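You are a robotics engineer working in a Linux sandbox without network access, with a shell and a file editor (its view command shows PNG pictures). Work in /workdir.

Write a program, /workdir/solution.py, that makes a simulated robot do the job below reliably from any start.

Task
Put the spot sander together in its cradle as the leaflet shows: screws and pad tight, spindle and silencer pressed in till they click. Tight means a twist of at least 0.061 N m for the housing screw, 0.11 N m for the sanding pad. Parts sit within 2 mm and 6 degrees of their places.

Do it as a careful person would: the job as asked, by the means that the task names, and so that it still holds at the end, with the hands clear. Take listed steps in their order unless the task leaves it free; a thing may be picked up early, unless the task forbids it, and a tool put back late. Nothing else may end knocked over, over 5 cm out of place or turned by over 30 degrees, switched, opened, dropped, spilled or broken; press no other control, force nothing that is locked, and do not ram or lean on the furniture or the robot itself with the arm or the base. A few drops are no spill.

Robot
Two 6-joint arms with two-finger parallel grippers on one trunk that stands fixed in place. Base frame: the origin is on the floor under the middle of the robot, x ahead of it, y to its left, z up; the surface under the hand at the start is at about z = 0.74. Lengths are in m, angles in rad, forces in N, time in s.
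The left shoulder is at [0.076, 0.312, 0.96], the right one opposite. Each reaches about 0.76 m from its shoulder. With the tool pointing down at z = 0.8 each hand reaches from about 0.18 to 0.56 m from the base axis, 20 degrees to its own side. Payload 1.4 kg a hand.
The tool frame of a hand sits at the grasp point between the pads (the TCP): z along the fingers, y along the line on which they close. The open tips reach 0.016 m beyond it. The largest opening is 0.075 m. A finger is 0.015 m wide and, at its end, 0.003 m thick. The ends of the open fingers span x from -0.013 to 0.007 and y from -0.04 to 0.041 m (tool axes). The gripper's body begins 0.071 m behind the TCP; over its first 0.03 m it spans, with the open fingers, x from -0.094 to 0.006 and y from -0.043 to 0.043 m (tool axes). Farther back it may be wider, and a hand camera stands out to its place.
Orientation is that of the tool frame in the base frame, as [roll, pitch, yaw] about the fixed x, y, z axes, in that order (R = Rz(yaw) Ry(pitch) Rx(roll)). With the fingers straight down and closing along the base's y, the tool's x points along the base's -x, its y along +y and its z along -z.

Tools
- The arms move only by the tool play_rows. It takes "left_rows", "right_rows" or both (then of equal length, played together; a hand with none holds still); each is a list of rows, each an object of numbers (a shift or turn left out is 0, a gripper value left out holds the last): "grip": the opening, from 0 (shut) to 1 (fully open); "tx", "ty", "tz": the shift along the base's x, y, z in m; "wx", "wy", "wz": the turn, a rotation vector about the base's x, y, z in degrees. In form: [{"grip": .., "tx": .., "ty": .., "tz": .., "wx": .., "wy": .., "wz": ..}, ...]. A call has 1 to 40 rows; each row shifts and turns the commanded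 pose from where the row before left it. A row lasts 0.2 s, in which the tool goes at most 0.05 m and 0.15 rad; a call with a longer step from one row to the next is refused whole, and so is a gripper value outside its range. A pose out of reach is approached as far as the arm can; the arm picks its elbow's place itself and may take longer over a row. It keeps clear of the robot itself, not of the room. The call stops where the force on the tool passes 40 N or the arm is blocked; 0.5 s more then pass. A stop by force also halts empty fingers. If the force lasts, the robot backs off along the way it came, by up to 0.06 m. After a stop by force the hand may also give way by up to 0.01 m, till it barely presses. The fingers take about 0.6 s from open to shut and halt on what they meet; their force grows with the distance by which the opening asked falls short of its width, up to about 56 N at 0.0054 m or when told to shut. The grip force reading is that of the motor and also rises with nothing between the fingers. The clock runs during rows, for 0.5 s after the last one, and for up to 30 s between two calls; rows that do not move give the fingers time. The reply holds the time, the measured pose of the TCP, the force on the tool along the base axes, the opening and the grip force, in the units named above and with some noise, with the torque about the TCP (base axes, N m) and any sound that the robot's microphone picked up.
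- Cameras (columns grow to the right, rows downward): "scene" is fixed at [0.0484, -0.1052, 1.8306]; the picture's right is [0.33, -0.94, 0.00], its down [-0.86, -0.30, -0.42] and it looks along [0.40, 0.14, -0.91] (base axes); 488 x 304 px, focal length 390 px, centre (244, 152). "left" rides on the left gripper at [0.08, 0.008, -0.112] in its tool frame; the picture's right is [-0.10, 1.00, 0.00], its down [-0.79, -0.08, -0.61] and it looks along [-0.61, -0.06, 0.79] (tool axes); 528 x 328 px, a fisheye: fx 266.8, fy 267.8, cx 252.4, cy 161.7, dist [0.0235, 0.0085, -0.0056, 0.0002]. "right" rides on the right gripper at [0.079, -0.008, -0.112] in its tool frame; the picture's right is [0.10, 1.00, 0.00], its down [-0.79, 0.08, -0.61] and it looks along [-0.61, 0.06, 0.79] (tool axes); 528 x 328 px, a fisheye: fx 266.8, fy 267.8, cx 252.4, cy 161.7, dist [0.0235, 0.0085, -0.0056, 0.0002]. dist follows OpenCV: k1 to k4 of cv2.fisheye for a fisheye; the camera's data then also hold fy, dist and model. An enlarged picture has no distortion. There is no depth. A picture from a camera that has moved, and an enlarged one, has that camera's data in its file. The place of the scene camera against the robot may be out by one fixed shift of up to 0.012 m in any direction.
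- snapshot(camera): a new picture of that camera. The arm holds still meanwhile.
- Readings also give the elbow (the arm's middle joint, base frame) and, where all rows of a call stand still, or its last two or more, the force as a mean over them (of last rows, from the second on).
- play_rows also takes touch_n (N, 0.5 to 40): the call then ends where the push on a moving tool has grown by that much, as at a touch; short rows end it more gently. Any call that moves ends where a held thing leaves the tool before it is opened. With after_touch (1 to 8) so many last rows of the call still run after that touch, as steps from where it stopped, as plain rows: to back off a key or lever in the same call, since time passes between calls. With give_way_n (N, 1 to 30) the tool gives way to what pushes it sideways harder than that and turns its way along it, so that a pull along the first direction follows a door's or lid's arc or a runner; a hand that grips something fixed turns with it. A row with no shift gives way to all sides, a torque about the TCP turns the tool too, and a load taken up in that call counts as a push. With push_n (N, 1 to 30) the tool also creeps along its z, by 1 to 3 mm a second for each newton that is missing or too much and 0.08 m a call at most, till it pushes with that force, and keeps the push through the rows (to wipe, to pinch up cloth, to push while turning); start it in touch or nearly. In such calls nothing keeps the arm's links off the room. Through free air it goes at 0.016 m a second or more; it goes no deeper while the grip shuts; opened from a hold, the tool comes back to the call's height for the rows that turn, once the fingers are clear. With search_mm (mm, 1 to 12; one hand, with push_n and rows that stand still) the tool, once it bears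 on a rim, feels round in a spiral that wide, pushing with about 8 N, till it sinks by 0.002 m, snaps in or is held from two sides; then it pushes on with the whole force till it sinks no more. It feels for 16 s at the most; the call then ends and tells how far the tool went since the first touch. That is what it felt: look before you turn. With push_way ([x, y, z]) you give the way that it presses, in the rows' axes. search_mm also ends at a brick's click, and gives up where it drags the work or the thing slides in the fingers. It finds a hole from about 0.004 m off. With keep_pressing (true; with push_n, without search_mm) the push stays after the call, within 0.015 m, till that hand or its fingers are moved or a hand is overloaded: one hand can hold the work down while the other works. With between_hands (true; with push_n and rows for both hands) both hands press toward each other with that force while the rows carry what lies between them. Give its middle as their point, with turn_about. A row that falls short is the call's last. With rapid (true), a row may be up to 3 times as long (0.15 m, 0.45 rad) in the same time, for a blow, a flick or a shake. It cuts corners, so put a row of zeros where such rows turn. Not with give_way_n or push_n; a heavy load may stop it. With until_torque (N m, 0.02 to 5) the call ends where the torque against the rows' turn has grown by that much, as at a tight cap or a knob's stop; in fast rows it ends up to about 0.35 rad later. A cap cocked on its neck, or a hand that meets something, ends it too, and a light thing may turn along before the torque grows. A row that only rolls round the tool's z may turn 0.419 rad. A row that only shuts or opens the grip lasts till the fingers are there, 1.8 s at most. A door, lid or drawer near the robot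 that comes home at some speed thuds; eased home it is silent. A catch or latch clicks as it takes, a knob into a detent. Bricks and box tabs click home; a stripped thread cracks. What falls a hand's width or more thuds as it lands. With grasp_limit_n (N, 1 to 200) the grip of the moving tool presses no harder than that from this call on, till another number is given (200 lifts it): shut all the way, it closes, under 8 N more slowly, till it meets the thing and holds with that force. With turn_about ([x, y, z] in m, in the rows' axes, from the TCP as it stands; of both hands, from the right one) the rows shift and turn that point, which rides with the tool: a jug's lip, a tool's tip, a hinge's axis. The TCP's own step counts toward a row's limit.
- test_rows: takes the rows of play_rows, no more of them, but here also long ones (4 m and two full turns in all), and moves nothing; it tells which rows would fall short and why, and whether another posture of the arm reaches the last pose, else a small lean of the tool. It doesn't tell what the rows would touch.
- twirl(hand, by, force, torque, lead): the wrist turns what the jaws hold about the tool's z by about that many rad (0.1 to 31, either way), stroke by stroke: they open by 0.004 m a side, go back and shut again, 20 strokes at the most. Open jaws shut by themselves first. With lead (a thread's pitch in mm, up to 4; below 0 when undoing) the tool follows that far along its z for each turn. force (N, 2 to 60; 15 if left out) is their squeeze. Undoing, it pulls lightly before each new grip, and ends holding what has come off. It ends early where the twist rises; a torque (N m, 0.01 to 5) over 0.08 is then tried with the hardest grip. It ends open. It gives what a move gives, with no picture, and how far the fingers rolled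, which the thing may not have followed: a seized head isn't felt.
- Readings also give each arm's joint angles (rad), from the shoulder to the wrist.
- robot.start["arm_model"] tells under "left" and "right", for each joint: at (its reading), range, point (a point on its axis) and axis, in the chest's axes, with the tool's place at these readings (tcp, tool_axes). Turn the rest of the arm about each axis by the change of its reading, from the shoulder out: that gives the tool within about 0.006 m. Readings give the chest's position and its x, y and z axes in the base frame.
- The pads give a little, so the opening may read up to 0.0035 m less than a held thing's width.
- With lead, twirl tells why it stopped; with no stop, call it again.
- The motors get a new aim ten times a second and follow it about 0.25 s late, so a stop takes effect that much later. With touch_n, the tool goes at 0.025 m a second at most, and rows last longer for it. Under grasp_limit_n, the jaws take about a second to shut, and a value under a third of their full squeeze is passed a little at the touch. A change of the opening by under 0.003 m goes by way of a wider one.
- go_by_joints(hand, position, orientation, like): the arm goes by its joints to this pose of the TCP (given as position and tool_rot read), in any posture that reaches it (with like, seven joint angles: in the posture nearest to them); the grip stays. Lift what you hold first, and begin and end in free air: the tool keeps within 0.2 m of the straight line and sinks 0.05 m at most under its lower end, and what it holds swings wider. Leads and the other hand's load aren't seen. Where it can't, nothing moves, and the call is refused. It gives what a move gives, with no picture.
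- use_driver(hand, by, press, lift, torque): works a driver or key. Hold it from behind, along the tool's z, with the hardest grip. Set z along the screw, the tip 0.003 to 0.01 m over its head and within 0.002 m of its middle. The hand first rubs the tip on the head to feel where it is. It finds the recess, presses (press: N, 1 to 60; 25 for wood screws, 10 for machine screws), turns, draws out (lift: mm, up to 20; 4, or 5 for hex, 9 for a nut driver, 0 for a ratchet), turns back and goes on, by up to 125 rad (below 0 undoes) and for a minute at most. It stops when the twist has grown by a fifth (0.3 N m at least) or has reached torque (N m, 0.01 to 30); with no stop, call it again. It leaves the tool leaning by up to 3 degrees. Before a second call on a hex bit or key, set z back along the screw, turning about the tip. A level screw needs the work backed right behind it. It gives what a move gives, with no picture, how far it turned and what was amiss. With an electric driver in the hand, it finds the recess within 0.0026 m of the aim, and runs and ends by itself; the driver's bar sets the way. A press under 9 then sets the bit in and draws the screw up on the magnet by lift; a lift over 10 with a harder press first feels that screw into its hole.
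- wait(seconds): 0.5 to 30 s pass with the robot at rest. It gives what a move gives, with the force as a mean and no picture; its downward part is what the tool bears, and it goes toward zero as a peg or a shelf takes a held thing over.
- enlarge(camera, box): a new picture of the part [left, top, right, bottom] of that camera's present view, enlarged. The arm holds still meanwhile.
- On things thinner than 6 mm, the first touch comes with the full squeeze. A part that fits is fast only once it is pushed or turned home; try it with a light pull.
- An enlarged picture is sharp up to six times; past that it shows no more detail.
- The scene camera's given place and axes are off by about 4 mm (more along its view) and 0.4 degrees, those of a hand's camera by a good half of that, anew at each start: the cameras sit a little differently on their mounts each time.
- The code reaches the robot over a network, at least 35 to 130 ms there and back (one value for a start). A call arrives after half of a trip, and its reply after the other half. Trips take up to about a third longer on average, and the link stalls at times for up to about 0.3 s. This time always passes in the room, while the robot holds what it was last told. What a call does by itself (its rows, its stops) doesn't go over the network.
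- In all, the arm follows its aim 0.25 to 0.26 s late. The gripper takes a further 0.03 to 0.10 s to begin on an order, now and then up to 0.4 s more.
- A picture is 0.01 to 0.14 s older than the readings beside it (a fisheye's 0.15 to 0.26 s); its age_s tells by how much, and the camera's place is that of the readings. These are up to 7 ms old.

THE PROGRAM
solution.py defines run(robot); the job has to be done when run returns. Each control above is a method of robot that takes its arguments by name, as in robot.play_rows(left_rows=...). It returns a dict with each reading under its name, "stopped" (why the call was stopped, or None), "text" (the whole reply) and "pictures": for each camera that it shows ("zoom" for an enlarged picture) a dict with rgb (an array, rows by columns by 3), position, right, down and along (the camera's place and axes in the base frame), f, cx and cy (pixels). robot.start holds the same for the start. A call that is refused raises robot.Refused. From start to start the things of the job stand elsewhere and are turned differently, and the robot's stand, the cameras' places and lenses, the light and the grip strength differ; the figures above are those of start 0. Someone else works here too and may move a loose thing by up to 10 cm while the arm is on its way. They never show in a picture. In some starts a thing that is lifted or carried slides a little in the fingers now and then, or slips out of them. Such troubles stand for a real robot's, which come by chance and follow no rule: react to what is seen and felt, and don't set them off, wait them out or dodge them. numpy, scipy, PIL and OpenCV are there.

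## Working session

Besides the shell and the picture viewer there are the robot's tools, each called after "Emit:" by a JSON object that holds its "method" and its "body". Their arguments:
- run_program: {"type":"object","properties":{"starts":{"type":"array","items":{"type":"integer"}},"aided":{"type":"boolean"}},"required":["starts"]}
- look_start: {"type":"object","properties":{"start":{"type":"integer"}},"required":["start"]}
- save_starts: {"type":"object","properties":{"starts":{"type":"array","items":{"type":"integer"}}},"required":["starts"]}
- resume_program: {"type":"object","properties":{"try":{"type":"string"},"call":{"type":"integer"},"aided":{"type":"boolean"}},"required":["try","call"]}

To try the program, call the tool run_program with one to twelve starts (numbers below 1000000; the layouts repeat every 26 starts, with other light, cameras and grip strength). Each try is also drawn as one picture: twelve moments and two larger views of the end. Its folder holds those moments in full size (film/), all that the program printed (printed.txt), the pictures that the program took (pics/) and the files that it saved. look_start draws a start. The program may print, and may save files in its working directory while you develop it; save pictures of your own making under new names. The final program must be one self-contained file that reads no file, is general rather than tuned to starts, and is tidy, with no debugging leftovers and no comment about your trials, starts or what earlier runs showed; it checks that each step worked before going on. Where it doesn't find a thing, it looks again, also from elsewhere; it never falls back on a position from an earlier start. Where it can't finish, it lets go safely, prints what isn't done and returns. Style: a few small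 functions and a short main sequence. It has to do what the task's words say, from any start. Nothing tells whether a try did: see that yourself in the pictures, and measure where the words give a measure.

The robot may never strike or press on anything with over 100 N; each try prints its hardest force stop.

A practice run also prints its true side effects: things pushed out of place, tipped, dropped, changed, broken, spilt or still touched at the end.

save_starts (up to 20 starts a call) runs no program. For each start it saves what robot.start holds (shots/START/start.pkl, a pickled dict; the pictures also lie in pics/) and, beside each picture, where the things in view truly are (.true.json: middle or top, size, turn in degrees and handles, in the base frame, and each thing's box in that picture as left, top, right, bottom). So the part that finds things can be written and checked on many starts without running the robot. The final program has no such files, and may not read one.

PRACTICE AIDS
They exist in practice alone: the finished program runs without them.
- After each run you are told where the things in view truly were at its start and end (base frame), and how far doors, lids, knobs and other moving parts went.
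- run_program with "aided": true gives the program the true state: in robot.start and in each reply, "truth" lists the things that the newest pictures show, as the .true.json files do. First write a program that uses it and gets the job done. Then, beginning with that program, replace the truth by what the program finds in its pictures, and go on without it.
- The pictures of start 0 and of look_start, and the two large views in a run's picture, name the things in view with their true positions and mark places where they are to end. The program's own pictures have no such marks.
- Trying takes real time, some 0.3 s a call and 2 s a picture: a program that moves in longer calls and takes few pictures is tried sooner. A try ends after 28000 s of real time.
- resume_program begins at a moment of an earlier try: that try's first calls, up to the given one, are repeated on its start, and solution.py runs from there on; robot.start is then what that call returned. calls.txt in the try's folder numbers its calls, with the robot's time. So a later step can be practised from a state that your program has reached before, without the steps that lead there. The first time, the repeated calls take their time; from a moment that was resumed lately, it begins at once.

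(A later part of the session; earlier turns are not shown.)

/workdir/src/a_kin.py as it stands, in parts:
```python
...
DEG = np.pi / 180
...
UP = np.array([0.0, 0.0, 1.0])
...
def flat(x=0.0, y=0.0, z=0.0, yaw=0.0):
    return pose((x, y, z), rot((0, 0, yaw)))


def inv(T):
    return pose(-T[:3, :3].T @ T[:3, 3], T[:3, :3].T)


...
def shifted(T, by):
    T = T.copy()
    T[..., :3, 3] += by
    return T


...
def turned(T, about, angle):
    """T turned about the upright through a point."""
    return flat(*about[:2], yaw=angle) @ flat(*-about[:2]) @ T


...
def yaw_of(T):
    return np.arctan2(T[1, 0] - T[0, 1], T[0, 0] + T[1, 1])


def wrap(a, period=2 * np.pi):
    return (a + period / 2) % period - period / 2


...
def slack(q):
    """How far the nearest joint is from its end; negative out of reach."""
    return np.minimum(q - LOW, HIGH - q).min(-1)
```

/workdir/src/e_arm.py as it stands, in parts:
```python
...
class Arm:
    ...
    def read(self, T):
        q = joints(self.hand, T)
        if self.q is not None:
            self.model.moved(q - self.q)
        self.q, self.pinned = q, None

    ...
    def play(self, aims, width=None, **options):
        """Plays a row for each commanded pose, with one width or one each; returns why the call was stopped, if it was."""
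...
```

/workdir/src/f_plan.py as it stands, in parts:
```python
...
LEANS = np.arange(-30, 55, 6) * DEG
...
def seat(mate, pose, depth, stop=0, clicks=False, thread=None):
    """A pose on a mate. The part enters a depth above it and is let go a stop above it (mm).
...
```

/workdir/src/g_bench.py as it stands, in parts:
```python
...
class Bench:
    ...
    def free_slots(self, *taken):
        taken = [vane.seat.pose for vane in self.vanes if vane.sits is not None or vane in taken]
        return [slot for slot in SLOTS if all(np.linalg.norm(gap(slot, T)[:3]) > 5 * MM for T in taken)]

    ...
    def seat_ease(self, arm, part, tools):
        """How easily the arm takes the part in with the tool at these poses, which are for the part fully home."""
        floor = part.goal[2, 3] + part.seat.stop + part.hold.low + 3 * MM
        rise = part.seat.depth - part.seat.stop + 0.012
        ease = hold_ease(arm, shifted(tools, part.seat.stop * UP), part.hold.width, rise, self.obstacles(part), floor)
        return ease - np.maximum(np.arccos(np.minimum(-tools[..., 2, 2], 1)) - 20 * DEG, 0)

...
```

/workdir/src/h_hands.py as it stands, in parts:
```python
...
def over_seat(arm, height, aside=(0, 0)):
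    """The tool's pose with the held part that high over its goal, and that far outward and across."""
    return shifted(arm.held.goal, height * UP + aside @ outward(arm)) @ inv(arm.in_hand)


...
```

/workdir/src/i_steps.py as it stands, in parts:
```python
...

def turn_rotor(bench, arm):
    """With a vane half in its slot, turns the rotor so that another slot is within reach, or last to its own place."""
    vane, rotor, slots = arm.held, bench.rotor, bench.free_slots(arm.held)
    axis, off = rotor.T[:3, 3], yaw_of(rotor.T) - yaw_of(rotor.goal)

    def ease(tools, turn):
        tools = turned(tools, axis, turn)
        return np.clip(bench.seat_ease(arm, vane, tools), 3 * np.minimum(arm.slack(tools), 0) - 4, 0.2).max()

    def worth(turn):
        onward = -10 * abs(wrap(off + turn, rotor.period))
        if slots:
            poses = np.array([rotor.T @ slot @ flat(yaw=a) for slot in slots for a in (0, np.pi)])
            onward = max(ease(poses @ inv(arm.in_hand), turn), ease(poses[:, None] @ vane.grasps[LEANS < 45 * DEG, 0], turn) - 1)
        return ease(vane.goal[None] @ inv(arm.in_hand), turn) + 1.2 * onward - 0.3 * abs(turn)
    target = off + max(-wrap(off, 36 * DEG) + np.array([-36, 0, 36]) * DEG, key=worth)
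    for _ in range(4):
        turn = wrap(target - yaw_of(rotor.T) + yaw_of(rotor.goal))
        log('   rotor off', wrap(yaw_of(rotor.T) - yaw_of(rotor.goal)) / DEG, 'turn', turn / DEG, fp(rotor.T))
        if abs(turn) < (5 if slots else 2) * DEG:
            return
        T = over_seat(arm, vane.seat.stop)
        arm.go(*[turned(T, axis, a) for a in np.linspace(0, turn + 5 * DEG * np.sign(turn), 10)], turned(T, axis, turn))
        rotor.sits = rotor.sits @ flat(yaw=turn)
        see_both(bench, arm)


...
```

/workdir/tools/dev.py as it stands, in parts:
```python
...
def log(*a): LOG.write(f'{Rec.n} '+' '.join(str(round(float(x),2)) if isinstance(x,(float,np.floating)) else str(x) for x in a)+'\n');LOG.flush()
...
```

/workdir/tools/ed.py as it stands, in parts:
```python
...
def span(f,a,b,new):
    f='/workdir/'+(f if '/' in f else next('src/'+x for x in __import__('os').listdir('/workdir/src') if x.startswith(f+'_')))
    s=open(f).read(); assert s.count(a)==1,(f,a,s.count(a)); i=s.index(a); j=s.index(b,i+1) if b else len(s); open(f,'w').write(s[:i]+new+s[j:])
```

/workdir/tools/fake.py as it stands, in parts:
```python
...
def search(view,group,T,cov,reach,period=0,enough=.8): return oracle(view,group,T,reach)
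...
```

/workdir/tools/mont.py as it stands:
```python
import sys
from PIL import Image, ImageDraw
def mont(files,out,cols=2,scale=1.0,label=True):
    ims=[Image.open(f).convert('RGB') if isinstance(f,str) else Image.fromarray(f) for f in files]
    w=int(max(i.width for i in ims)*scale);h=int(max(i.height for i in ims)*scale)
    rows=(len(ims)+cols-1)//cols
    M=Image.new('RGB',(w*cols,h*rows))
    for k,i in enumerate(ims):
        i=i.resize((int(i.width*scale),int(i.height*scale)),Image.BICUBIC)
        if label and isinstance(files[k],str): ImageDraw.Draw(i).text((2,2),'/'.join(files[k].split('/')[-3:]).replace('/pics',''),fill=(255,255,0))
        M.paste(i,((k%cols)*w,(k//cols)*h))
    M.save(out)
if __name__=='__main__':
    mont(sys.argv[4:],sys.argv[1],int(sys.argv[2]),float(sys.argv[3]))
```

```bash
cd /workdir; r=runs/025_start2; ls $r | grep -E "o0(317|325|345|628|63[0-9]|64[0-9])"; awk '$1>=628 && $1<=646' $r/log.txt | cut -c1-110; python3 tools/mont.py v/m.png 3 0.9 $r/o0317_BEARING.jpg $r/o0325_BEARING.jpg $r/o0345_BEARING.jpg $r/o0325_CRADLE.jpg $r/o0345_CRADLE.jpg $r/o0628_BEARING.jpg; sed -n 1,182p src/h_hands.py
```

```text
o0317_BEARING.jpg
o0325_BEARING.jpg
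o0325_CRADLE.jpg
o0345_BEARING.jpg
o0345_CRADLE.jpg
o0628_BEARING.jpg
o0630_BEARING.jpg
o0630_CRADLE.jpg
o0632_BEARING.jpg
o0632_CRADLE.jpg
o0634_BEARING.jpg
o0634_CRADLE.jpg
o0636_BEARING.jpg
o0636_CRADLE.jpg
o0638_BEARING.jpg
o0638_CRADLE.jpg
o0640_BEARING.jpg
o0640_CRADLE.jpg
o0642_BEARING.jpg
o0642_CRADLE.jpg
o0646_BEARING.jpg
o0646_CRADLE.jpg
o0649_HOUSING.jpg
628    held [0.69] [-0.9 -0.4 -0.9 0.1 0.4 0.0]
628    seat ease 0.92 heading -30.64 lean 18.34
632    miss out 1.21 across -0.79 z 5.7 [ 0.19  0.08 -0.41] False [-4.  7.  4. -4. -3. -2.]
634    miss out -1.62 across 0.54 z -6.4 [0.52 0.38 0.12] True [  3.  12. -22.  17.  -7.   3.]
636    miss out 1.91 across 0.32 z 5.0 [ 0.09 -0.14  0.07] True [  1.  20. -28.  20.  -6.  -1.]
638    miss out -0.53 across -0.14 z -1.7 [-0.04 -0.08 -0.22] True [  0.  20. -35.  26.  -5.  -0.]
640    down 0 out 0.65 across -0.33 in by 0.7 [-0.05 -0.03 -0.17]
642    down 1 out -1.54 across 0.02 in by 4.2 [-0.06  0.17 -0.42]
646    result 0.77 288 [0.2 -0.1 0.2 0.1 -0.1 -0.0]
646    TRUE ball bearing [ 0. -1. 39.] 45.0 0
646    TRUE ball bearing [ 1. -0. 73.] 59.0 0
646 == saved 11 bearing real 2494 sim 985.8
646 ===== 12 fitting the housing
646 ##### housing right ease 0.4 direct False lean -24.0


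# ---------------------------------------------------------------- picking up and setting down

def best_grasp(bench, part, onward=True):
    """The arm and the grasp that suit where the part is, and onward also where it goes."""
    eases = [bench.pick_ease(arm, part) for arm in bench.arms]
    if onward:
        eases = [both(ease, bench.goal_ease(arm, part)) if ease.max() > -np.inf else ease for arm, ease in zip(bench.arms, eases)]
    k, i, j = np.unravel_index(np.argmax(eases), np.shape(eases))
    return bench.arms[k], part.grasps[i, j], np.max(eases)


def far_grasp(bench, part):
    """The arm and a grasp on the near side of a part that lies just beyond the usual reach."""
    place, p = part.place, part.place[:3, 3]
    inward = unit(min(((SHOULDER[arm.hand] + arm.model.base - p) * [1, 1, 0] for arm in bench.arms), key=np.linalg.norm))
    part.place = shifted(place, 0.014 * inward)
    arm, grasp, ease = best_grasp(bench, part, onward=False)
    part.place = place
    return arm, inv(place) @ shifted(place @ grasp, 0.006 * inward), ease


def pick(bench, arm, part, grasp):
    """Takes a part; returns False, and leaves it, if a close look shows it so far off that the grasp needs a new thought."""
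    bench.park(bench.other(arm))
    bench.travel(arm, shifted(part.T @ grasp, hover(part) * UP), min(part.hold.width + OPENING + 0.003, WIDEST))
    planned = part.T
    if not bench.locate(arm, part, 0.018):
        raise Trouble(f'the {part.name} is not where it was')
    off = gap(planned @ grasp, part.T @ grasp)
    log('   located', fmt(off))
    if np.linalg.norm(off[:3]) > 0.008 or np.linalg.norm(off[3:]) > 7 * DEG:
        return False
    close_on(bench, arm, part, grasp)
    rise, rack = 0.02, part.rack
    if rack:
        rise += 0.015 + (part.goal[2, 3] + part.seat.depth if rack.thing is bench.cradle else rack.thing.shape.high[2]) - part.T[2, 3]
    arm.held, arm.in_hand, part.rack = part, squared(part, inv(arm.T) @ part.T), None
    arm.planned = squared(part, inv(grasp))
    log('   width', arm.width * 1e3, 'in hand err', fmt(gap(inv(grasp), arm.in_hand)[:3]))
    arm.rise(max(rise, 0.02))
    see_held(bench, arm, play=0.3 if rack else 1.5)
    return True


def close_on(bench, arm, part, grasp):
    """Comes down and grips a part. In a rack, which shows just where the fingers are, it does so until they are right."""
    for high in (hover(part) - 0.014, 0, 0):
        if not arm.settle(part.T @ grasp, max(high, 0.01)):
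            raise Trouble(f'the hand does not get to the {part.name}')
        arm.grip(0, grasp_limit_n=part.hold.force)
        gripped = abs(arm.width - part.hold.width + 1.5 * MM) < 2.5 * MM and arm.width > part.hold.width / 2
        if part.rack:
            bench.locate(arm, part, 0.006)
        if gripped and (not part.rack or np.linalg.norm(gap(part.T @ grasp, arm.T)[:3]) < 2.8 * MM):
            return
        if not part.rack:
            break
        log('   regrip', arm.width * 1e3, fmt(gap(part.T @ grasp, arm.T)))
        arm.grip(min(part.hold.width + OPENING, WIDEST))
    raise Trouble(f'the fingers missed the {part.name}')


def squared(part, in_hand):
    """A part's pose in the tool frame once the pads have centred it and set it square."""
    R = rot(np.cross(in_hand[:3, 2], unit(in_hand[:3, 2] * [1, 0, 1]))) @ in_hand[:3, :3]
    if part.shape is VANE or not part.period:
        side = np.sign(R[1, 1]) if part.period else -1 if R[0, 2] > 0 else 1
        R = np.array([np.cross([0, side, 0], R[:, 2]), [0, side, 0], R[:, 2]]).T
    grip = part.hold.low * UP
    return pose(carry(in_hand, grip) * [1, 0, 1] - R @ grip, R)


def see_held(bench, arm, view=None, play=0.3):
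    """Measures how the part sits in the fingers. It may have slid down, or turned between the pads."""
    part, T = arm.held, arm.T @ arm.in_hand
    view = view or bench.look(arm, carry(T, part.shape.middle), part.shape.radius + 0.008, part)
    if len(view.edges(part.group, T)) < 15:
        return
    closing, axis = arm.T[:3, 1], T[:3, 2]
    to_foot = np.eye(6)
    to_foot[:3, 3:] = np.cross(axis * part.hold.low, np.eye(3)).T
    fits, thin = [], part.shape in (SCREW, VANE)
    for play, slide, swing, reach in ((play / 2, 0.2, 1.5, 0.004), (0.6, 2, 6, 0.01)) if thin else ((play, 1.5, 1.5, 0.004), (2, 4, 6, 0.012)):
        cov = doubt((play, play, slide), 0.4)
        cov[3:, 3:] += (swing * DEG) ** 2 * (np.outer(closing, closing) + np.outer(axis, axis) * (part.shape is not VANE))
        fits.append(search(view, part.group, T, to_foot @ cov @ to_foot.T, reach, enough=0.6))
        if fits[-1].match > 0.55:
            break
    found = fits[-1] if fits[-1].match > fits[0].match + 0.08 else fits[0]
    if play > 1 or VERBOSE: log('   held', [round(float(f.match), 2) for f in fits], fmt(gap(arm.in_hand, inv(arm.T) @ found.T)))
    if found.match < 0.35:
        raise Trouble(f'the {part.name} does not show in the fingers')
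    arm.in_hand = inv(arm.T) @ found.T


def let_go(bench, arm):
    """Opens the fingers a little and draws them up, clear of the part."""
    part = arm.held
    arm.held = None
    arm.go(arm.T)
    arm.grip(min(part.hold.width + 0.006, WIDEST))
    arm.rise(hover(part) + 0.01, 0.01)


def better_place(bench, arm):
    """A free place on the table for the held part, from where a hand can take it on to its seat."""
    part, obstacles = arm.held, bench.obstacles()
    own = shifted(part.rests[0], -carry(part.rests[0], part.shape.middle) * [1, 1, 0])
    spots = np.array([flat(x, y) for x in np.arange(-0.19, 0.13, 0.02) for y in np.arange(-0.4, 0.41, 0.02)])
    ring = np.array([(*polar(part.shape.radius * k, a), 0.01, 0) for a in range(0, 360, 30) for k in (0.5, 1)])
    room = clearance(spots, ring, obstacles, 0.035)
    chosen = []
    for k in np.argsort(-room + 0.02 * np.abs(spots[:, 1, 3])):
        if room[k] > 0.012 and all(np.linalg.norm(spots[k, :2, 3] - T[:2, 3]) > 0.045 for T in chosen):
            chosen.append(spots[k])
    places = np.array([T @ flat(yaw=a * DEG) @ own for T in chosen[:24] for a in range(0, 360, 12)])
    ease = hold_ease(arm, places @ inv(arm.in_hand), part.hold.width, 0.03, obstacles)
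    places, ease = places[ease > -np.inf], ease[ease > -np.inf]
    if not len(places):
        raise Trouble(f'there is no room for the {part.name}')
    onward = np.full(len(places), -9.0)
    for other in bench.arms:
        goal = bench.goal_ease(other, part)
        if goal.max() > -np.inf:
            able = goal > goal.max() - 0.8
            onward = np.maximum(onward, both(reach_ease(other, places[:, None] @ part.grasps[able], 0.03), goal[able]).max(1))
    best = []
    for k in np.argsort(-both(ease, onward))[:30:3]:
        part.place = places[k]
        best.append((both(ease[k], max(best_grasp(bench, part)[2], -9)), k))
        if best[-1][0] > 0.6:
            break
    log('   better place', best, fp(places[max(best)[1]]))
    return places[max(best)[1]]


def set_down(bench, arm):
    part, place = arm.held, better_place(bench, arm)
    T = place @ inv(arm.in_hand)
    bench.travel(arm, shifted(T, 0.02 * UP))
    arm.go(shifted(T, -0.005 * UP), step=0.004)
    part.place = shifted(place, (arm.T[:3, 3] - T[:3, 3]) * [1, 1, 0])
    let_go(bench, arm)


def choose_twin(bench, first, second):
    """Of two loose parts that are alike, lets the first be the one that is easier to take to its seat."""
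    ease = best_grasp(bench, first)[2]
    first.place, second.place = second.place, first.place
    if best_grasp(bench, first)[2] < ease:
        first.place, second.place = second.place, first.place


def fetch(bench, part):
    """Takes a part with a hold that suits its seat, if need be by way of another place; returns the arm."""
    relays = 0
    for _ in range(8):
        arm, grasp, ease = best_grasp(bench, part)
        direct = ease > -np.inf
        if direct and not relays and not part.home:
            at_seat = any_turn(part, bench.seat_ease(arm, part, part.goal @ part.grasps))[(part.grasps == grasp).all((2, 3))].max()
            direct = at_seat > max(bench.goal_ease(other, part).max() for other in bench.arms) - 0.45
        log('#####', part.name, arm.hand, 'ease', ease, 'direct', direct, 'lean', lean_of(grasp))
        if not direct:
            arm, grasp, ease = best_grasp(bench, part, onward=False)
        if ease == -np.inf and not part.rack:
            arm, grasp, ease = far_grasp(bench, part)
        if ease == -np.inf:
            break
        if pick(bench, arm, part, grasp):
            too_deep = part in bench.bearings and relays < 2 and carry(inv(arm.in_hand), TIP_CORNERS)[:, 2].min() < 2.9 * MM
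            if direct and not too_deep:
                return arm
            set_down(bench, arm)
            relays += 1
    raise Trouble(f'no hand can take the {part.name} to its seat')


# ---------------------------------------------------------------- putting a part in
```

View /workdir/v/m.png

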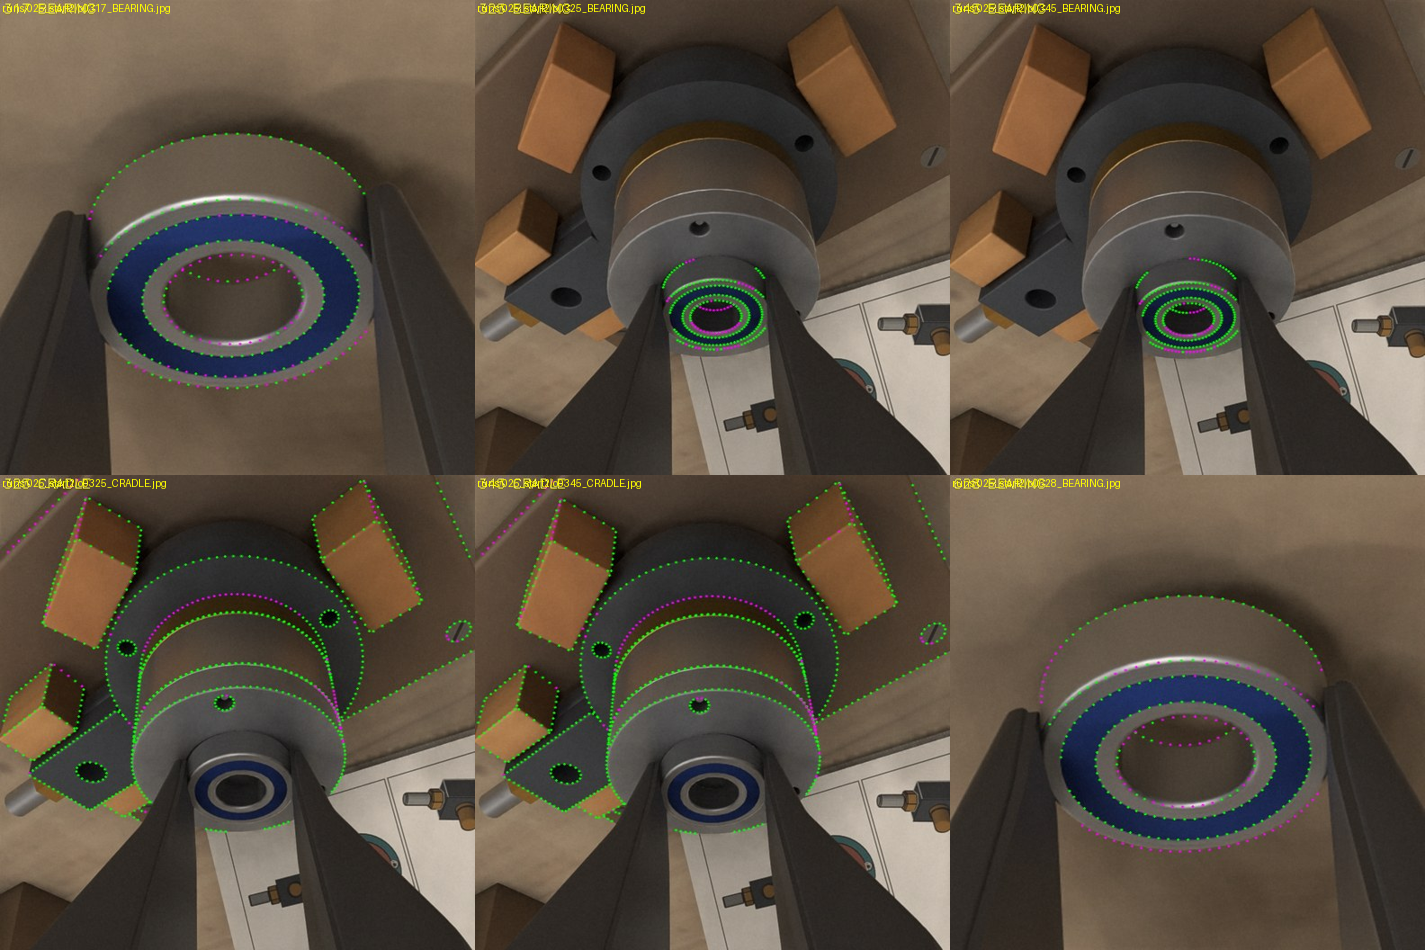

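```bash
cd /workdir; for f in runs/025_*/log.txt; do echo -n "$(echo $f | sed 's/.*start//;s/\/.*//'): "; awk '/===== (1|11) /{p=1} /===== (2|12) /{p=0} p&&/width/{printf "(%s ", $NF} p&&/held/{printf "%s) ", $6} p&&/TROUBLE/{printf "T "}' $f | cut -c1-150; echo; done; awk '$1>=40 && $1<=66' runs/025_start9/log.txt | cut -c1-150;  awk '$1>=995 && $1<=1030' runs/025_start9/log.txt | cut -c1-150; sed -n 36,120p src/k_main.py
```

```text
10: (-1.6] -0.4) (-0.9] 0.1) (-0.6] 0.3) 

12: (-1.6] 0.5) (-0.6] -0.1) (-2.4] 0.1) (-0.4] -0.3) 

14: (-1.4] -0.5) (-0.7] 1.2) 

15: (-1.3] -0.3) (-0.3] 1.3) 

16: T (-0.7] -0.9) (-0.4] -1.6) (0.3] -1.8) 

17: (0.4] -1.0) (0.1] 0.2) 

19: (-0.1] -1.1) 

2: (-0.7] -0.6) (-1.0] -1.4) (-1.3] -2.0) (-1.0] -2.6) T (-0.9] -1.6) (-0.5] -2.2) (-0.9] -1.7) T (-1.7] -2.1) (-1.4] -1.6) (-2.3] -1.7) T (-0.2] -0.9) 

4: (-1.1] -0.1) (-0.9] 0.6) (-1.2] -0.5) (-2.0] -0.3) (-1.0] -0.4) 

7: (-1.3] -0.1) (-0.3] 1.3) (-0.2] 0.3) 

8: (-1.8] 0.1) (-0.2] -0.5) 

9: (-1.9] 4) T (-0.2] -0.2) (-0.5] -0.3) 

42 ERRORS first 0,1,0 | bronz -3,-0,1 | rotor -2,0,0 | cylin 0,0,-1 | grey  -1,2,-2 | secon 0,-0,0 | housi 0,-0,0 | spind 0,0,-15 | vaneR -0,0,0 | scr
42 == saved 0 parts real 200 sim 72.7
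42 ===== 1 fitting the first bearing
42 ##### first bearing left ease 0.68 direct True lean 18.0
45    located [-0.2 -0.7 0.0 -0.0 -0.0 0.0]
48    width 26.5 in hand err [-2.3 -0.0 -1.9]
49   ! stopped in row 4 (left hand): the held thing left the tool; the commanded pose is now the measured one
49 TROUBLE the first bearing slipped out of the fingers
52    resync [0.8 5.6 7.1 0.4 -0.7 0.6]
58    found 0 first bearing 0.76 [-107.3 192.0 0.0 0.0 0.0 -0.4]
58 ##### first bearing left ease 0.68 direct True lean 18.0
60    located [-0.9 0.1 0.0 -0.0 0.0 -0.0]
63    width 26.0 in hand err [-1.2 -0.0 -0.2]
65    held [0.69] [0.1 -0.2 -0.2 0.3 0.0 -0.2]
65    seat ease 0.52 heading -0.1 lean 18.09
996    down 1 out 0.18 across 0.89 in by 6.1 [ 0.56  0.26 -0.94]
997   ! heard: snap
998    clicked True [0.3 0.1 -0.0 0.8 0.1 -1.0]
1002    result 0.84 100 [0.0 -0.1 -0.8 0.5 -0.3 -0.0]
1002    TRUE exhaust silencer [  0. -68.  43.] -173.0 0
1002 == saved 20 silencer real 4913 sim 1832.4
1002 ===== 21 fitting the pad
1002 ##### pad right ease 0.95 direct True lean 24.0
1004    in rack 0.96 [-0.0 0.0 0.0 0.1 0.0 0.0] [77.5 -291.3 -0.0 -0.0 -0.1 0.1]
1004    located [-3.3 -1.2 -0.0 0.0 -0.0 0.1]
1008    in rack 0.91 [0.3 -0.2 -0.1 -0.3 -0.3 -0.0] [77.7 -292.5 -0.0 0.0 -0.1 0.2]
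1008    width 59.6 in hand err [-2.0 0.0 -0.1]
1009   ! stopped in row 8 (right hand): the held thing left the tool; the commanded pose is now the measured one
1009 TROUBLE the pad slipped out of the fingers
1012    resync [0.2 1.8 4.0 0.5 -0.1 -0.4]
1015    in rack 0.97 [0.0 0.0 0.0 0.0 -0.1 0.0] [76.7 -291.7 -0.0 -0.0 -0.1 -0.2]
1015 ##### pad right ease 0.95 direct True lean 24.0
1017    in rack 0.95 [0.0 -0.0 0.0 -0.0 -0.1 0.0] [77.7 -290.5 -0.0 -0.0 -0.1 -0.3]
1017    located [1.0 1.2 -0.0 -0.0 -0.1 -0.1]
1020    in rack 0.91 [0.1 -0.2 0.0 -0.4 -0.2 -0.0] [78.2 -290.7 -0.0 -0.1 -0.1 -0.3]
1020    regrip 60.0 [-2.1 -2.1 -4.0 0.5 0.6 0.2]
1024    in rack 0.82 [-0.1 0.5 0.1 0.8 0.0 -0.0] [78.8 -290.9 -0.0 -0.0 -0.2 0.0]
1024    width 59.8 in hand err [-0.6 0.0 0.2]
1026    see PAD 0.58 131 [-0.1 1.2 -0.5 0.4 0.2 0.0]
1026    seat ease 0.78 heading 34.38 lean 23.61
1030    miss out 0.11 across 0.29 z 2.8 [-0.34  0.22  0.32] False [-4.  7.  4. -4. -3. -2.]
    return arm


def recover(bench, part):
    """After a mishap: takes the hands clear, lays a loose part down for a new hold, or finds out where the part has got to."""
    arm = bench.busy
    near, arm.unsure = arm.T[:3, 3] * [1, 1, 0], True
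    if not arm.held:
        arm.grip(min(part.hold.width + OPENING, WIDEST))
    arm.rise(0.025 + (part.seat.depth if arm.held else hover(part)), 0.008)
    if arm.held:
        return None if part.home else set_down(bench, arm)
    if part.sits is not None or np.hypot(*near[:2] - part.goal[:2, 3]) < 0.06:
        if check_seat(bench, look_from(bench, part, part.goal), part) or part.sits is not None:
            return
    if part.home:
        part.rack = part.home
        if bench.locate(look_from(bench, part, part.T), part, 0.015):
            return
    part.rack = None
    survey(bench, [part], near)


def persist(bench, part, step):
    """Does a step on a part until the step tells that it has worked."""
    trouble = None
    for _ in range(TRIES):
        try:
            if trouble:
                recover(bench, part)
            trouble = None
            if step():
                return
        except Trouble as found:
            trouble = found
            log('TROUBLE', trouble)
    raise trouble or Trouble(f'the {part.name} does not sit in its seat')


def mount(bench, part):
    def step():
        if part.sits is None:
            put_in(bench, next((arm for arm in bench.arms if arm.held), None) or fetch(bench, part))
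        return part.sits is not None
    persist(bench, part, step)


def tighten(bench, part):
    def step():
        mount(bench, part)
        screw_down(bench, part)
        return True
    persist(bench, part, step)


def clear_hands(bench):
    for arm in bench.arms:
        with suppress(Trouble):
            if arm.held:
                arm.rise(arm.held.seat.depth + 0.02)
                set_down(bench, arm)
        with suppress(Trouble):
            arm.rise(0.03)
            bench.park(arm)


def steps_of(bench):
    """The leaflet's steps, each with its name."""
    steps = [('finding the parts', partial(get_ready, bench))]
    steps += [(f'fitting the {part.name}', partial(mount, bench, part)) for part in bench.parts[1:-3]]
    steps += [('tightening a screw', partial(tighten, bench, screw)) for screw in bench.screws]
    steps += [(f'fitting the {part.name}', partial(mount, bench, part)) for part in bench.parts[-3:]]
    return steps + [('tightening the pad', partial(tighten, bench, bench.pad))]


def run(robot):
    bench = Bench(robot)
    steps = steps_of(bench)
    try:
        while steps:
            steps[0][1]()
            steps.pop(0)
    except Trouble as trouble:
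        print(f'Stopped, as {trouble}. Not done:', '; '.join(name for name, _ in steps))
    clear_hands(bench)
```

```bash
cd /workdir; awk '$1>=528 && $1<=548' runs/025_start15/log.txt | cut -c1-220; grep -n "##### screw" runs/025_start15/log.txt;  awk '$1>=644 && $1<=664' runs/025_start7/log.txt | cut -c1-220; grep -h "onto" runs/025_*/log.txt | awk '{z=$6; w=$(NF-2); k=int(z+10.5)-10; n[k]++; if (w<3) m[k]++} END {for (k in n) print k, n[k], m[k]}' | sort -n; grep -n "Thread(" src/*.py; grep -n -A28 "^def route" src/f_plan.py
```

```text
528    hard 76.0 False  w 6.9 [ 0.79  0.48 -0.4 ]
530    resync [1.1 6.5 24.1 1.0 -1.0 0.5]
533    result 0.88 34 [-0.0 -0.0 0.7 0.0 -0.4 0.0]
533       h YAW 171.0 z 59.0
538    onto 56 [-0.9 2.5 6.7 0.5 -0.4 0.2] w 0.0 height 0.7
540    resync [2.4 -0.5 22.9 0.3 -1.1 -0.5]
543    result 0.8 46 [-0.0 0.0 0.6 -0.0 -0.3 0.0]
543       h YAW 171.0 z 59.0
548    onto 56 [0.6 -2.7 5.8 -0.1 -0.1 -0.2] w 0.0 height 0.6
265:378 ##### screw right ease 1.11 direct True lean 18.0
284:407 ##### screw right ease 1.2 direct True lean 12.0
302:434 ##### screw right ease 1.11 direct True lean 18.0
324:467 ##### screw down screw right 80 lean 12.0
398:564 ##### screw down screw right 76 lean 12.0
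420:611 ##### screw down screw right 76 lean 12.0
483:709 ##### screw down screw right 168 lean 30.0
551:780 ##### screw down screw right 96 lean 12.0
706:988 ##### screw down pad right 168 lean 18.0
644       variant 2
645   ! stopped in row 18 (left hand): the held thing left the tool; the commanded pose is now the measured one
645    hard 64.0 False  the held thing left the tool; w 0.0
647    resync [2.2 0.3 4.7 -0.0 -0.9 -0.4]
650    result 0.93 41 [-0.0 0.0 -0.1 -0.4 -0.4 0.0]
650       h YAW -138.0 z 59.0
653    onto 56 [-0.6 -0.0 3.9 0.0 0.1 -0.2] w 6.8 height -0.1
653       variant 2
654   ! stopped in row 21 (left hand): the held thing left the tool; the commanded pose is now the measured one
654    hard 76.0 False  the held thing left the tool; w 0.0
656    resync [2.0 -1.7 3.4 0.1 -0.9 -0.5]
659    result 0.92 41 [-0.0 0.0 -0.1 -0.5 -0.5 0.0]
659       h YAW -158.0 z 59.0
662    onto 56 [-0.5 0.1 4.3 0.3 0.2 0.2] w 6.5 height -0.1
662       variant 2
663   ! stopped in row 29 (left hand): the held thing left the tool; the commanded pose is now the measured one
663    hard 108.0 False  the held thing left the tool; w 0.0
-3 1 
-2 7 
-1 10 
0 5 
1 3 
2 13 
3 103 
4 138 2
5 31 4
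6 22 4
7 7 6
11 1 1
src/g_bench.py:26:SCREW_THREAD = Thread(rest=5.1 * MM, turns=6.5, opening=0.0145, light=28, hard=56, press=5, slide=5.2, torque=0.12)
src/g_bench.py:27:PAD_THREAD = Thread(rest=3.5 * MM, turns=3.15, opening=WIDEST, light=8, hard=12, press=0, slide=0, torque=0.2)
161:def route(arm, goal, balls, obstacles):
162-    """The lowest way to the goal that keeps clear: the poses of its climb, and those of its descent."""
163-    best = (-np.inf, [], [goal])
164-    for height in (0, 0.07, 0.1, 0.13, 0.16, 0.19, 0.23):
165-        up, down = climb(arm, arm.T, height), climb(arm, goal, height)[::-1] + [goal]
166-        q = joints(arm.hand, shifted(np.array([arm.T] + up + down), -arm.model.base))
167-        poses = shifted(np.array([T for a, b in zip(q, q[1:]) for T in sweep(arm.hand, a, b, 0.012)]), arm.model.base)
168-        poses = np.array([arm.T, *poses])
169-        room = clearance(poses, balls, obstacles)
170-        room = np.minimum(room, (carry(poses, balls[:, :3])[..., 2] - balls[:, 3]).min(1))
171-        gone = np.r_[0, np.cumsum(np.linalg.norm(np.diff(poses[:, :3, 3], axis=0), axis=1))]
172-        need = np.minimum(np.minimum(room[0] + 0.12 * gone, room[-1] + 0.12 * (gone[-1] - gone)) - 2.5 * MM, 0.015)
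173-        best = max(best, ((room - need).min() - 0.002 * height, up, down), key=lambda way: way[0])
174-        if (room >= need).all():
175-            return up, down
176-    return best[1:]
```

```bash
cd /workdir; python3 - <<'E'
import re,glob,collections,numpy as np
for f in sorted(glob.glob('runs/025_*/log.txt')):
    t=open(f).read()
    for blk in re.split(r'===== ',t)[1:]:
        k=int(blk.split()[0])
        if k not in (16,17,18): continue
        v=re.search(r'variant (\d)',blk)
        if not v: continue
        b=blk[v.start():]
        print(v[1],f.split('start')[1][:2],k,re.search(r'screw down screw (.*)',blk)[1],'rs',[round(float(x.split()[2])) for x in re.findall(r'resync \[(.*?)\]',b)][:12],'onto',[(round(float(x.split()[2])),'X')[float(w)<3] for x,w in re.findall(r'onto \d+ \[(.*?)\] w (\S+)',b)][:14])
E
grep -n "  ! " runs/025_start15/log.txt | cut -c1-250 | head -20
```

```text
2 10 16 left 116 lean 30.0 rs [9, 10, 9, 2] onto [4, 4, 4, 4]
3 10 17 right 156 lean 30.0 rs [4, 5, 5, 5, 3] onto [3, 2, 3, 3, 2]
0 10 18 left 52 lean 30.0 rs [7, 8, 9, 10, 12, 6, 12, 4] onto [4, 4, 4, 4, 3, 4, 4, 4]
1 12 16 left 120 lean 30.0 rs [8, 8, 9, 7, 2] onto [4, 4, 5, 4, 4]
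2 12 17 right 160 lean 30.0 rs [5, 8, 4, 2, 0, 6, 6, 0, 5, 6, 4, 4] onto [4, 3, 'X', 4, 'X', 4, 'X', 'X', 4, 4, 4, 4, 3, 'X']
3 12 18 left 44 lean 24.0 rs [6, 1, 3, 4, 7, 3, 5, 6, 4] onto [5, 4, 4, 4, 4, 4, 4, 3, 4]
2 14 16 left 104 lean 30.0 rs [10, 10, 4, 4, 10, 9, 10, 2] onto [4, 4, 4, 4, 4, 4, 4, 4]
3 14 17 right 168 lean 30.0 rs [5, 5, 6, 3] onto [2, 4, 4, 3]
0 14 18 right 52 lean 36.0 rs [-4, -2, 5, -1, -1, -1, 1, 1] onto [4, 4, 4, 4, 6, 4, 4, 5]
3 15 16 right 80 lean 12.0 rs [24, 24, 23, 23, 22, 12, 23, 23, 22, 22, 12, 23] onto [2, 'X', 'X', 'X', 2, 'X', 'X', 'X', 3, 3, 'X', 4, 3, 4]
0 15 17 right 168 lean 30.0 rs [4, 2, 5, 2] onto [3, 3, 3, 3]
1 15 18 right 96 lean 12.0 rs [6, 2, -1, 0, 3, 2, 6] onto [3, 3, 3, 3, 3, 3, 3]
2 16 16 left 124 lean 30.0 rs [34, 10, 35, 3] onto [4, 4, 4, 3]
3 16 17 right 168 lean 30.0 rs [7, 5, 5, 5, 2] onto [3, 3, 4, 3, 3]
0 16 18 left 52 lean 24.0 rs [5, 0, -1, 2, 4, 2, 6, 4] onto [3, 4, 3, 3, 3, 3, 3, 4]
3 17 16 left 124 lean 30.0 rs [11, 10, 10, 11, 3] onto [6, 6, 6, 6, 6]
0 17 17 right 168 lean 30.0 rs [4, 4, 4, 5, 3, -4] onto [2, 3, 2, 2, 'X', 3]
1 17 18 left 64 lean 24.0 rs [-1, -2, -7, -5, -5, 4, 0] onto [6, 6, 6, 6, 6, 6, 6]
0 2/ 16 left 112 lean 30.0 rs [7, 8, 9, 7] onto [4, 4, 4, 4]
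1 2/ 17 right 164 lean 30.0 rs [4, 3, 1, 2, 2, 3] onto [4, 3, 2, 3, 3, 3]
2 2/ 18 left 52 lean 30.0 rs [6, 11, 7, 10, 7, 12, 8, 2] onto [4, 4, 4, 4, 3, 4, 4, 4]
0 4/ 16 left 100 lean 30.0 rs [10, 10, 14, 12, 3] onto [4, 4, 4, 5, 4]
1 4/ 17 right 168 lean 30.0 rs [3, 3, 4, 3, 0, 3, 3] onto [3, 3, 3, 3, 3, 3, 3]
2 4/ 18 right 56 lean 30.0 rs [1, 2, 11, 10, -7, 6, 2, -3, 3] onto [5, 5, 3, 3, 3, 3, 3, 3, 4]
1 7/ 16 left 92 lean 6.0 rs [10, 6, 6, 6, 11] onto [3, 3, 4, 3, 4]
2 7/ 17 left 120 lean 30.0 rs [5, 3, 4, 3, 3] onto [4, 4, 4, 4, 4]
3 7/ 18 left 64 lean 18.0 rs [11, 11, 10, 11, 11, -4] onto [4, 4, 4, 4, 4, 4]
1 8/ 16 left 108 lean 30.0 rs [8, 8, 9, 3, 5] onto [4, 4, 5, 4, 5]
2 8/ 17 right 168 lean 30.0 rs [5, 5, 6, 3, 2] onto [3, 2, 3, 3, 3]
3 8/ 18 right 52 lean 24.0 rs [8, 5, 5, 7, 8, 8, 5, 9] onto [3, 3, 3, 3, 3, 3, 3, 3]
0 9/ 16 left 120 lean 30.0 rs [6, 8, 5, 10, 10] onto [4, 4, 5, 4, 4]
1 9/ 17 right 156 lean 30.0 rs [3, 3, 2, 1, 2, 2, 4] onto [4, 4, 4, 4, 4, 4, 4]
2 9/ 18 left 44 lean 24.0 rs [-1, 4, 0, 0, 2, 0, 1, -6, 6, 7] onto [4, 4, 'X', 3, 3, 4, 4, 4, 4, 3]
376:518   ! right hand out of reach, approached as far as the arm can: row 1 (row 1: the arm can't take that pose from this posture; short by 0.0 m and 0.07 rad)
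455:677   ! right hand out of reach, approached as far as the arm can: row 1 (row 1: the arm can't take that pose from this posture; short by 0.0 m and 0.087 rad)
467:697   ! stopped in row 3 (right hand): the torque grew by the amount asked; the commanded pose is now the measured one
474:706   ! stopped in row 3 (right hand): the torque grew by the amount asked; the commanded pose is now the measured one
514:741   ! stopped in row 20 (right hand): the held thing left the tool; the commanded pose is now the measured one
521:750   ! stopped in row 20 (right hand): the held thing left the tool; the commanded pose is now the measured one
528:759   ! stopped in row 20 (right hand): the held thing left the tool; the commanded pose is now the measured one
535:768   ! stopped in row 3 (right hand): the torque grew by the amount asked; the commanded pose is now the measured one
542:777   ! stopped in row 3 (right hand): the torque grew by the amount asked; the commanded pose is now the measured one
619:863   ! stopped in row 7 (right hand): the torque grew by the amount asked; the commanded pose is now the measured one
626:873   ! stopped in row 9 (right hand): the torque grew by the amount asked; the commanded pose is now the measured one
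633:884   ! stopped in row 9 (right hand): the torque grew by the amount asked; the commanded pose is now the measured one
640:893   ! stopped in row 6 (right hand): the torque grew by the amount asked; the commanded pose is now the measured one
667:933   ! heard: snap
687:964   ! heard: snap
725:1015   ! stopped in row 2 (right hand): the torque grew by the amount asked; the commanded pose is now the measured one
731:1024   ! stopped in row 3 (right hand): the torque grew by the amount asked; the commanded pose is now the measured one
```

```bash
cd /workdir; cp -r src old/src_025b; cat > /tmp/e.py <<'E'
exec(open('/workdir/tools/ed.py').read())
span('i','def turn_rotor(bench, arm):','    for _ in range(4):\n        turn = wrap(target','''def rotor_way(bench, arm, turn):
    """The tool's poses as the held vane turns the rotor, a little too far so as to take up the play."""
    T = over_seat(arm, arm.held.seat.stop)
    return np.array([turned(T, bench.rotor.T[:3, 3], a) for a in [*np.linspace(0, turn + 5 * DEG * np.sign(turn), 10), turn]])


def best_turn(bench, arm):
    """The rotor's turn that this hold allows and that brings another slot within reach, or last the rotor to its own place."""
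    vane, rotor, slots = arm.held, bench.rotor, bench.free_slots(arm.held)
    off = yaw_of(rotor.T) - yaw_of(rotor.goal)

    def ease(tools):
        return np.clip(bench.seat_ease(arm, vane, tools), 3 * np.minimum(arm.slack(tools), 0) - 4, 0.2)

    def worth(turn):
        way, onward = rotor_way(bench, arm, turn), -10 * abs(wrap(off + turn, rotor.period))
        if abs(turn) > 18 * DEG and arm.slack(way).min() < min(arm.slack(way[0]), 0.04):
            return -np.inf
        if slots:
            poses = np.array([rotor.T @ flat(yaw=turn) @ slot @ flat(yaw=a) for slot in slots for a in (0, np.pi)])
            onward = max(ease(poses @ inv(arm.in_hand)).max(), ease(poses[:, None] @ vane.grasps[LEANS < 45 * DEG, 0]).max() - 1)
        return ease(shifted(way[4::3], -vane.seat.stop * UP)).min() + 1.2 * onward - 0.3 * abs(turn)
    return max(np.arange(-2, 3) * 36 * DEG - wrap(off, 36 * DEG), key=worth)


def turn_rotor(bench, arm):
    """Turns the rotor by the held vane, which is half in its slot."""
    rotor = bench.rotor
    target = yaw_of(rotor.T) + best_turn(bench, arm)
''')
E
cat tools/ed.py; python3 /tmp/e.py; sed -n 25,50p src/i_steps.py; grep -n -A4 "^def turned" src/a_kin.py; sed -n 20,84p src/g_bench.py
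```

```text
def sub(f,a,b):
    f='/workdir/'+(f if '/' in f else next('src/'+x for x in __import__('os').listdir('/workdir/src') if x.startswith(f+'_')))
    s=open(f).read(); assert s.count(a)==1,(f,a,s.count(a)); open(f,'w').write(s.replace(a,b))
def span(f,a,b,new):
    f='/workdir/'+(f if '/' in f else next('src/'+x for x in __import__('os').listdir('/workdir/src') if x.startswith(f+'_')))
    s=open(f).read(); assert s.count(a)==1,(f,a,s.count(a)); i=s.index(a); j=s.index(b,i+1) if b else len(s); open(f,'w').write(s[:i]+new+s[j:])
            onward = max(ease(poses @ inv(arm.in_hand)).max(), ease(poses[:, None] @ vane.grasps[LEANS < 45 * DEG, 0]).max() - 1)
        return ease(shifted(way[4::3], -vane.seat.stop * UP)).min() + 1.2 * onward - 0.3 * abs(turn)
    return max(np.arange(-2, 3) * 36 * DEG - wrap(off, 36 * DEG), key=worth)


def turn_rotor(bench, arm):
    """Turns the rotor by the held vane, which is half in its slot."""
    rotor = bench.rotor
    target = yaw_of(rotor.T) + best_turn(bench, arm)
    for _ in range(4):
        turn = wrap(target - yaw_of(rotor.T) + yaw_of(rotor.goal))
        log('   rotor off', wrap(yaw_of(rotor.T) - yaw_of(rotor.goal)) / DEG, 'turn', turn / DEG, fp(rotor.T))
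        if abs(turn) < (5 if slots else 2) * DEG:
            return
        T = over_seat(arm, vane.seat.stop)
        arm.go(*[turned(T, axis, a) for a in np.linspace(0, turn + 5 * DEG * np.sign(turn), 10)], turned(T, axis, turn))
        rotor.sits = rotor.sits @ flat(yaw=turn)
        see_both(bench, arm)


def stroke_for(bench, part):
    """The arm that turns a threaded part best, and the tool's poses in a stroke, clockwise, in the part's frame.
    A good stroke is long, and begins with room for the fingers."""
    ways, obstacles, tools = [], bench.obstacles(part), level(part.goal, part.goal[2, 3]) @ part.grasps
    for arm in bench.arms:
        ease = hold_ease(arm, tools, part.hold.width, 0.02, obstacles, part.goal[2, 3] + part.hold.low + 3 * MM)
57:def turned(T, about, angle):
58-    """T turned about the upright through a point."""
59-    return flat(*about[:2], yaw=angle) @ flat(*-about[:2]) @ T
60-
61-
    for rest in thing.rests:
        if abs(carry(T, thing.shape.middle) - carry(rest, thing.shape.middle))[2] < 7 * MM and T[:3, 2] @ resting(T, rest)[:3, 2] > 0.99:
            return resting(T, rest)


AHEAD = np.array([0.5, 0.0, TABLE])
SCREW_THREAD = Thread(rest=5.1 * MM, turns=6.5, opening=0.0145, light=28, hard=56, press=5, slide=5.2, torque=0.12)
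PAD_THREAD = Thread(rest=3.5 * MM, turns=3.15, opening=WIDEST, light=8, hard=12, press=0, slide=0, torque=0.2)
SLOTS = [at(*polar(12.4, a), 2, a) for a in range(0, 360, 72)]


class Bench:
    """The things and both arms. Until the cradle is found, the bench frame stands straight ahead of the robot."""

    def __init__(self, robot):
        self.robot = robot
        self.arms = [Arm(robot, hand, -AHEAD) for hand in ('left', 'right')]
        self.busy = self.arms[0]
        self.cradle = cradle = Thing('cradle', CRADLE, place=np.eye(4))
        self.trunk = Thing('trunk', TRUNK, place=flat(*-AHEAD[:2]))
        self.racks = vanes, screws, pads = Thing('vane rack', VANE_RACK), Thing('screw rack', SCREW_RACK), Thing('pad rack', PAD_RACK)
        self.leaflet = Thing('leaflet', LEAFLET)
        self.fixtures = [cradle, self.trunk, *self.racks, Thing('key', HEX_KEY, rack=Rack(pads, np.eye(4))), self.leaflet]
        self.head = head = Part('head', HEAD, 360, 0, None, seat(cradle, np.eye(4), 0), (0.5, 0.7))
        self.bronze = Part('bronze plate', BRONZE_PLATE, 360, 2, hold(56, 2.2), seat(head, at(0, 0, 38), 34))
        self.rotor = Part('rotor', ROTOR, 72, 1, hold(32, 12), seat(self.bronze, at(0, 0, 6, -90), 2), (0.6, 4))
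        self.cylinder = Part('cylinder', CYLINDER, 360, 2.4, hold(56, 10), seat(head, at(0, 0, 46), 26))
        self.vanes = [Part('vane', VANE, 180, 0, hold(2.9, 11.5, 20), seat(self.rotor, slot, 20, 11), (1, 2),
                           Rack(vanes, at(0, y, 7)), headings=(0, np.pi)) for slot, y in zip(SLOTS, VANE_PLACES)]
        self.grey = Part('grey plate', GREY_PLATE, 360, 1, hold(56, 2.2), seat(head, at(0, 0, 66), 6))
        self.bearings = [Part('first bearing', BEARING, 0, 0.3, hold(28, 5.1), seat(head, at(0, 0, 35), 3, 1)),
                         Part('second bearing', BEARING, 0, 0.3, hold(28, 5.1), seat(self.grey, at(0, 0, 3), 5, 2.5))]
        self.housing = Part('housing', HOUSING, 360, 2.3, hold(36, 46, 50), seat(head, at(0, 0, 38), 36), (0.4, 1))
        self.screws = [Part('screw', SCREW, 0, 0.1, hold(8, 48.5), seat(self.housing, at(*hole, -6.2), 50, 16, thread=SCREW_THREAD),
                            rack=Rack(screws, at(0, y, 9))) for hole, y in zip(SCREW_HOLES, SCREW_PLACES)]
        self.spindle = Part('spindle', SPINDLE, 0, 2, hold(40, 67, 50), seat(self.housing, at(0, 0, -3.9), 59.5, 2, clicks=True),
                            rests=[lying(76.2, 38, 14)], leans=np.arange(-102, 103, 6) * DEG, inset=5 * MM)
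        self.silencer = Part('silencer', SILENCER, 0, 0.3, hold(13.9, 18), seat(head, at(*SILENCER_HOLE, 28.7), 8, 1.5, clicks=True),
                             rack=Rack(screws, at(0, -2, 36)))
        self.pad = Part('pad', PAD, 0, 0.4, hold(62, 17), seat(self.spindle, at(0, 0, 68), 8, 3.7, thread=PAD_THREAD),
                        rack=Rack(pads, at(0, 45, 36)))
        self.parts = [head, self.bearings[0], self.bronze, self.rotor, self.cylinder, *self.vanes, self.grey, self.bearings[1],
                      self.housing, *self.screws, self.spindle, self.silencer, self.pad]
        head.sits = head.seat.pose

    def centre_on(self, p):
        """Moves the bench frame to that point of the table."""
        self.trunk.place = shifted(self.trunk.place, -p)
        for arm in self.arms:
            arm.model.base[:] -= p

    def free_slots(self, *taken):
        taken = [vane.seat.pose for vane in self.vanes if vane.sits is not None or vane in taken]
        return [slot for slot in SLOTS if all(np.linalg.norm(gap(slot, T)[:3]) > 5 * MM for T in taken)]

    def standing_in(self, rack):
        return [rack] + [part for part in self.parts if part.rack and part.rack.thing is rack]

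    def other(self, arm):
        return self.arms[arm is self.arms[0]]

    def obstacles(self, *left_out):
        left_out += tuple(arm.held for arm in self.arms)
        return [(t.shape, t.T) for t in self.fixtures + self.parts if t.T is not None and t not in left_out]
```

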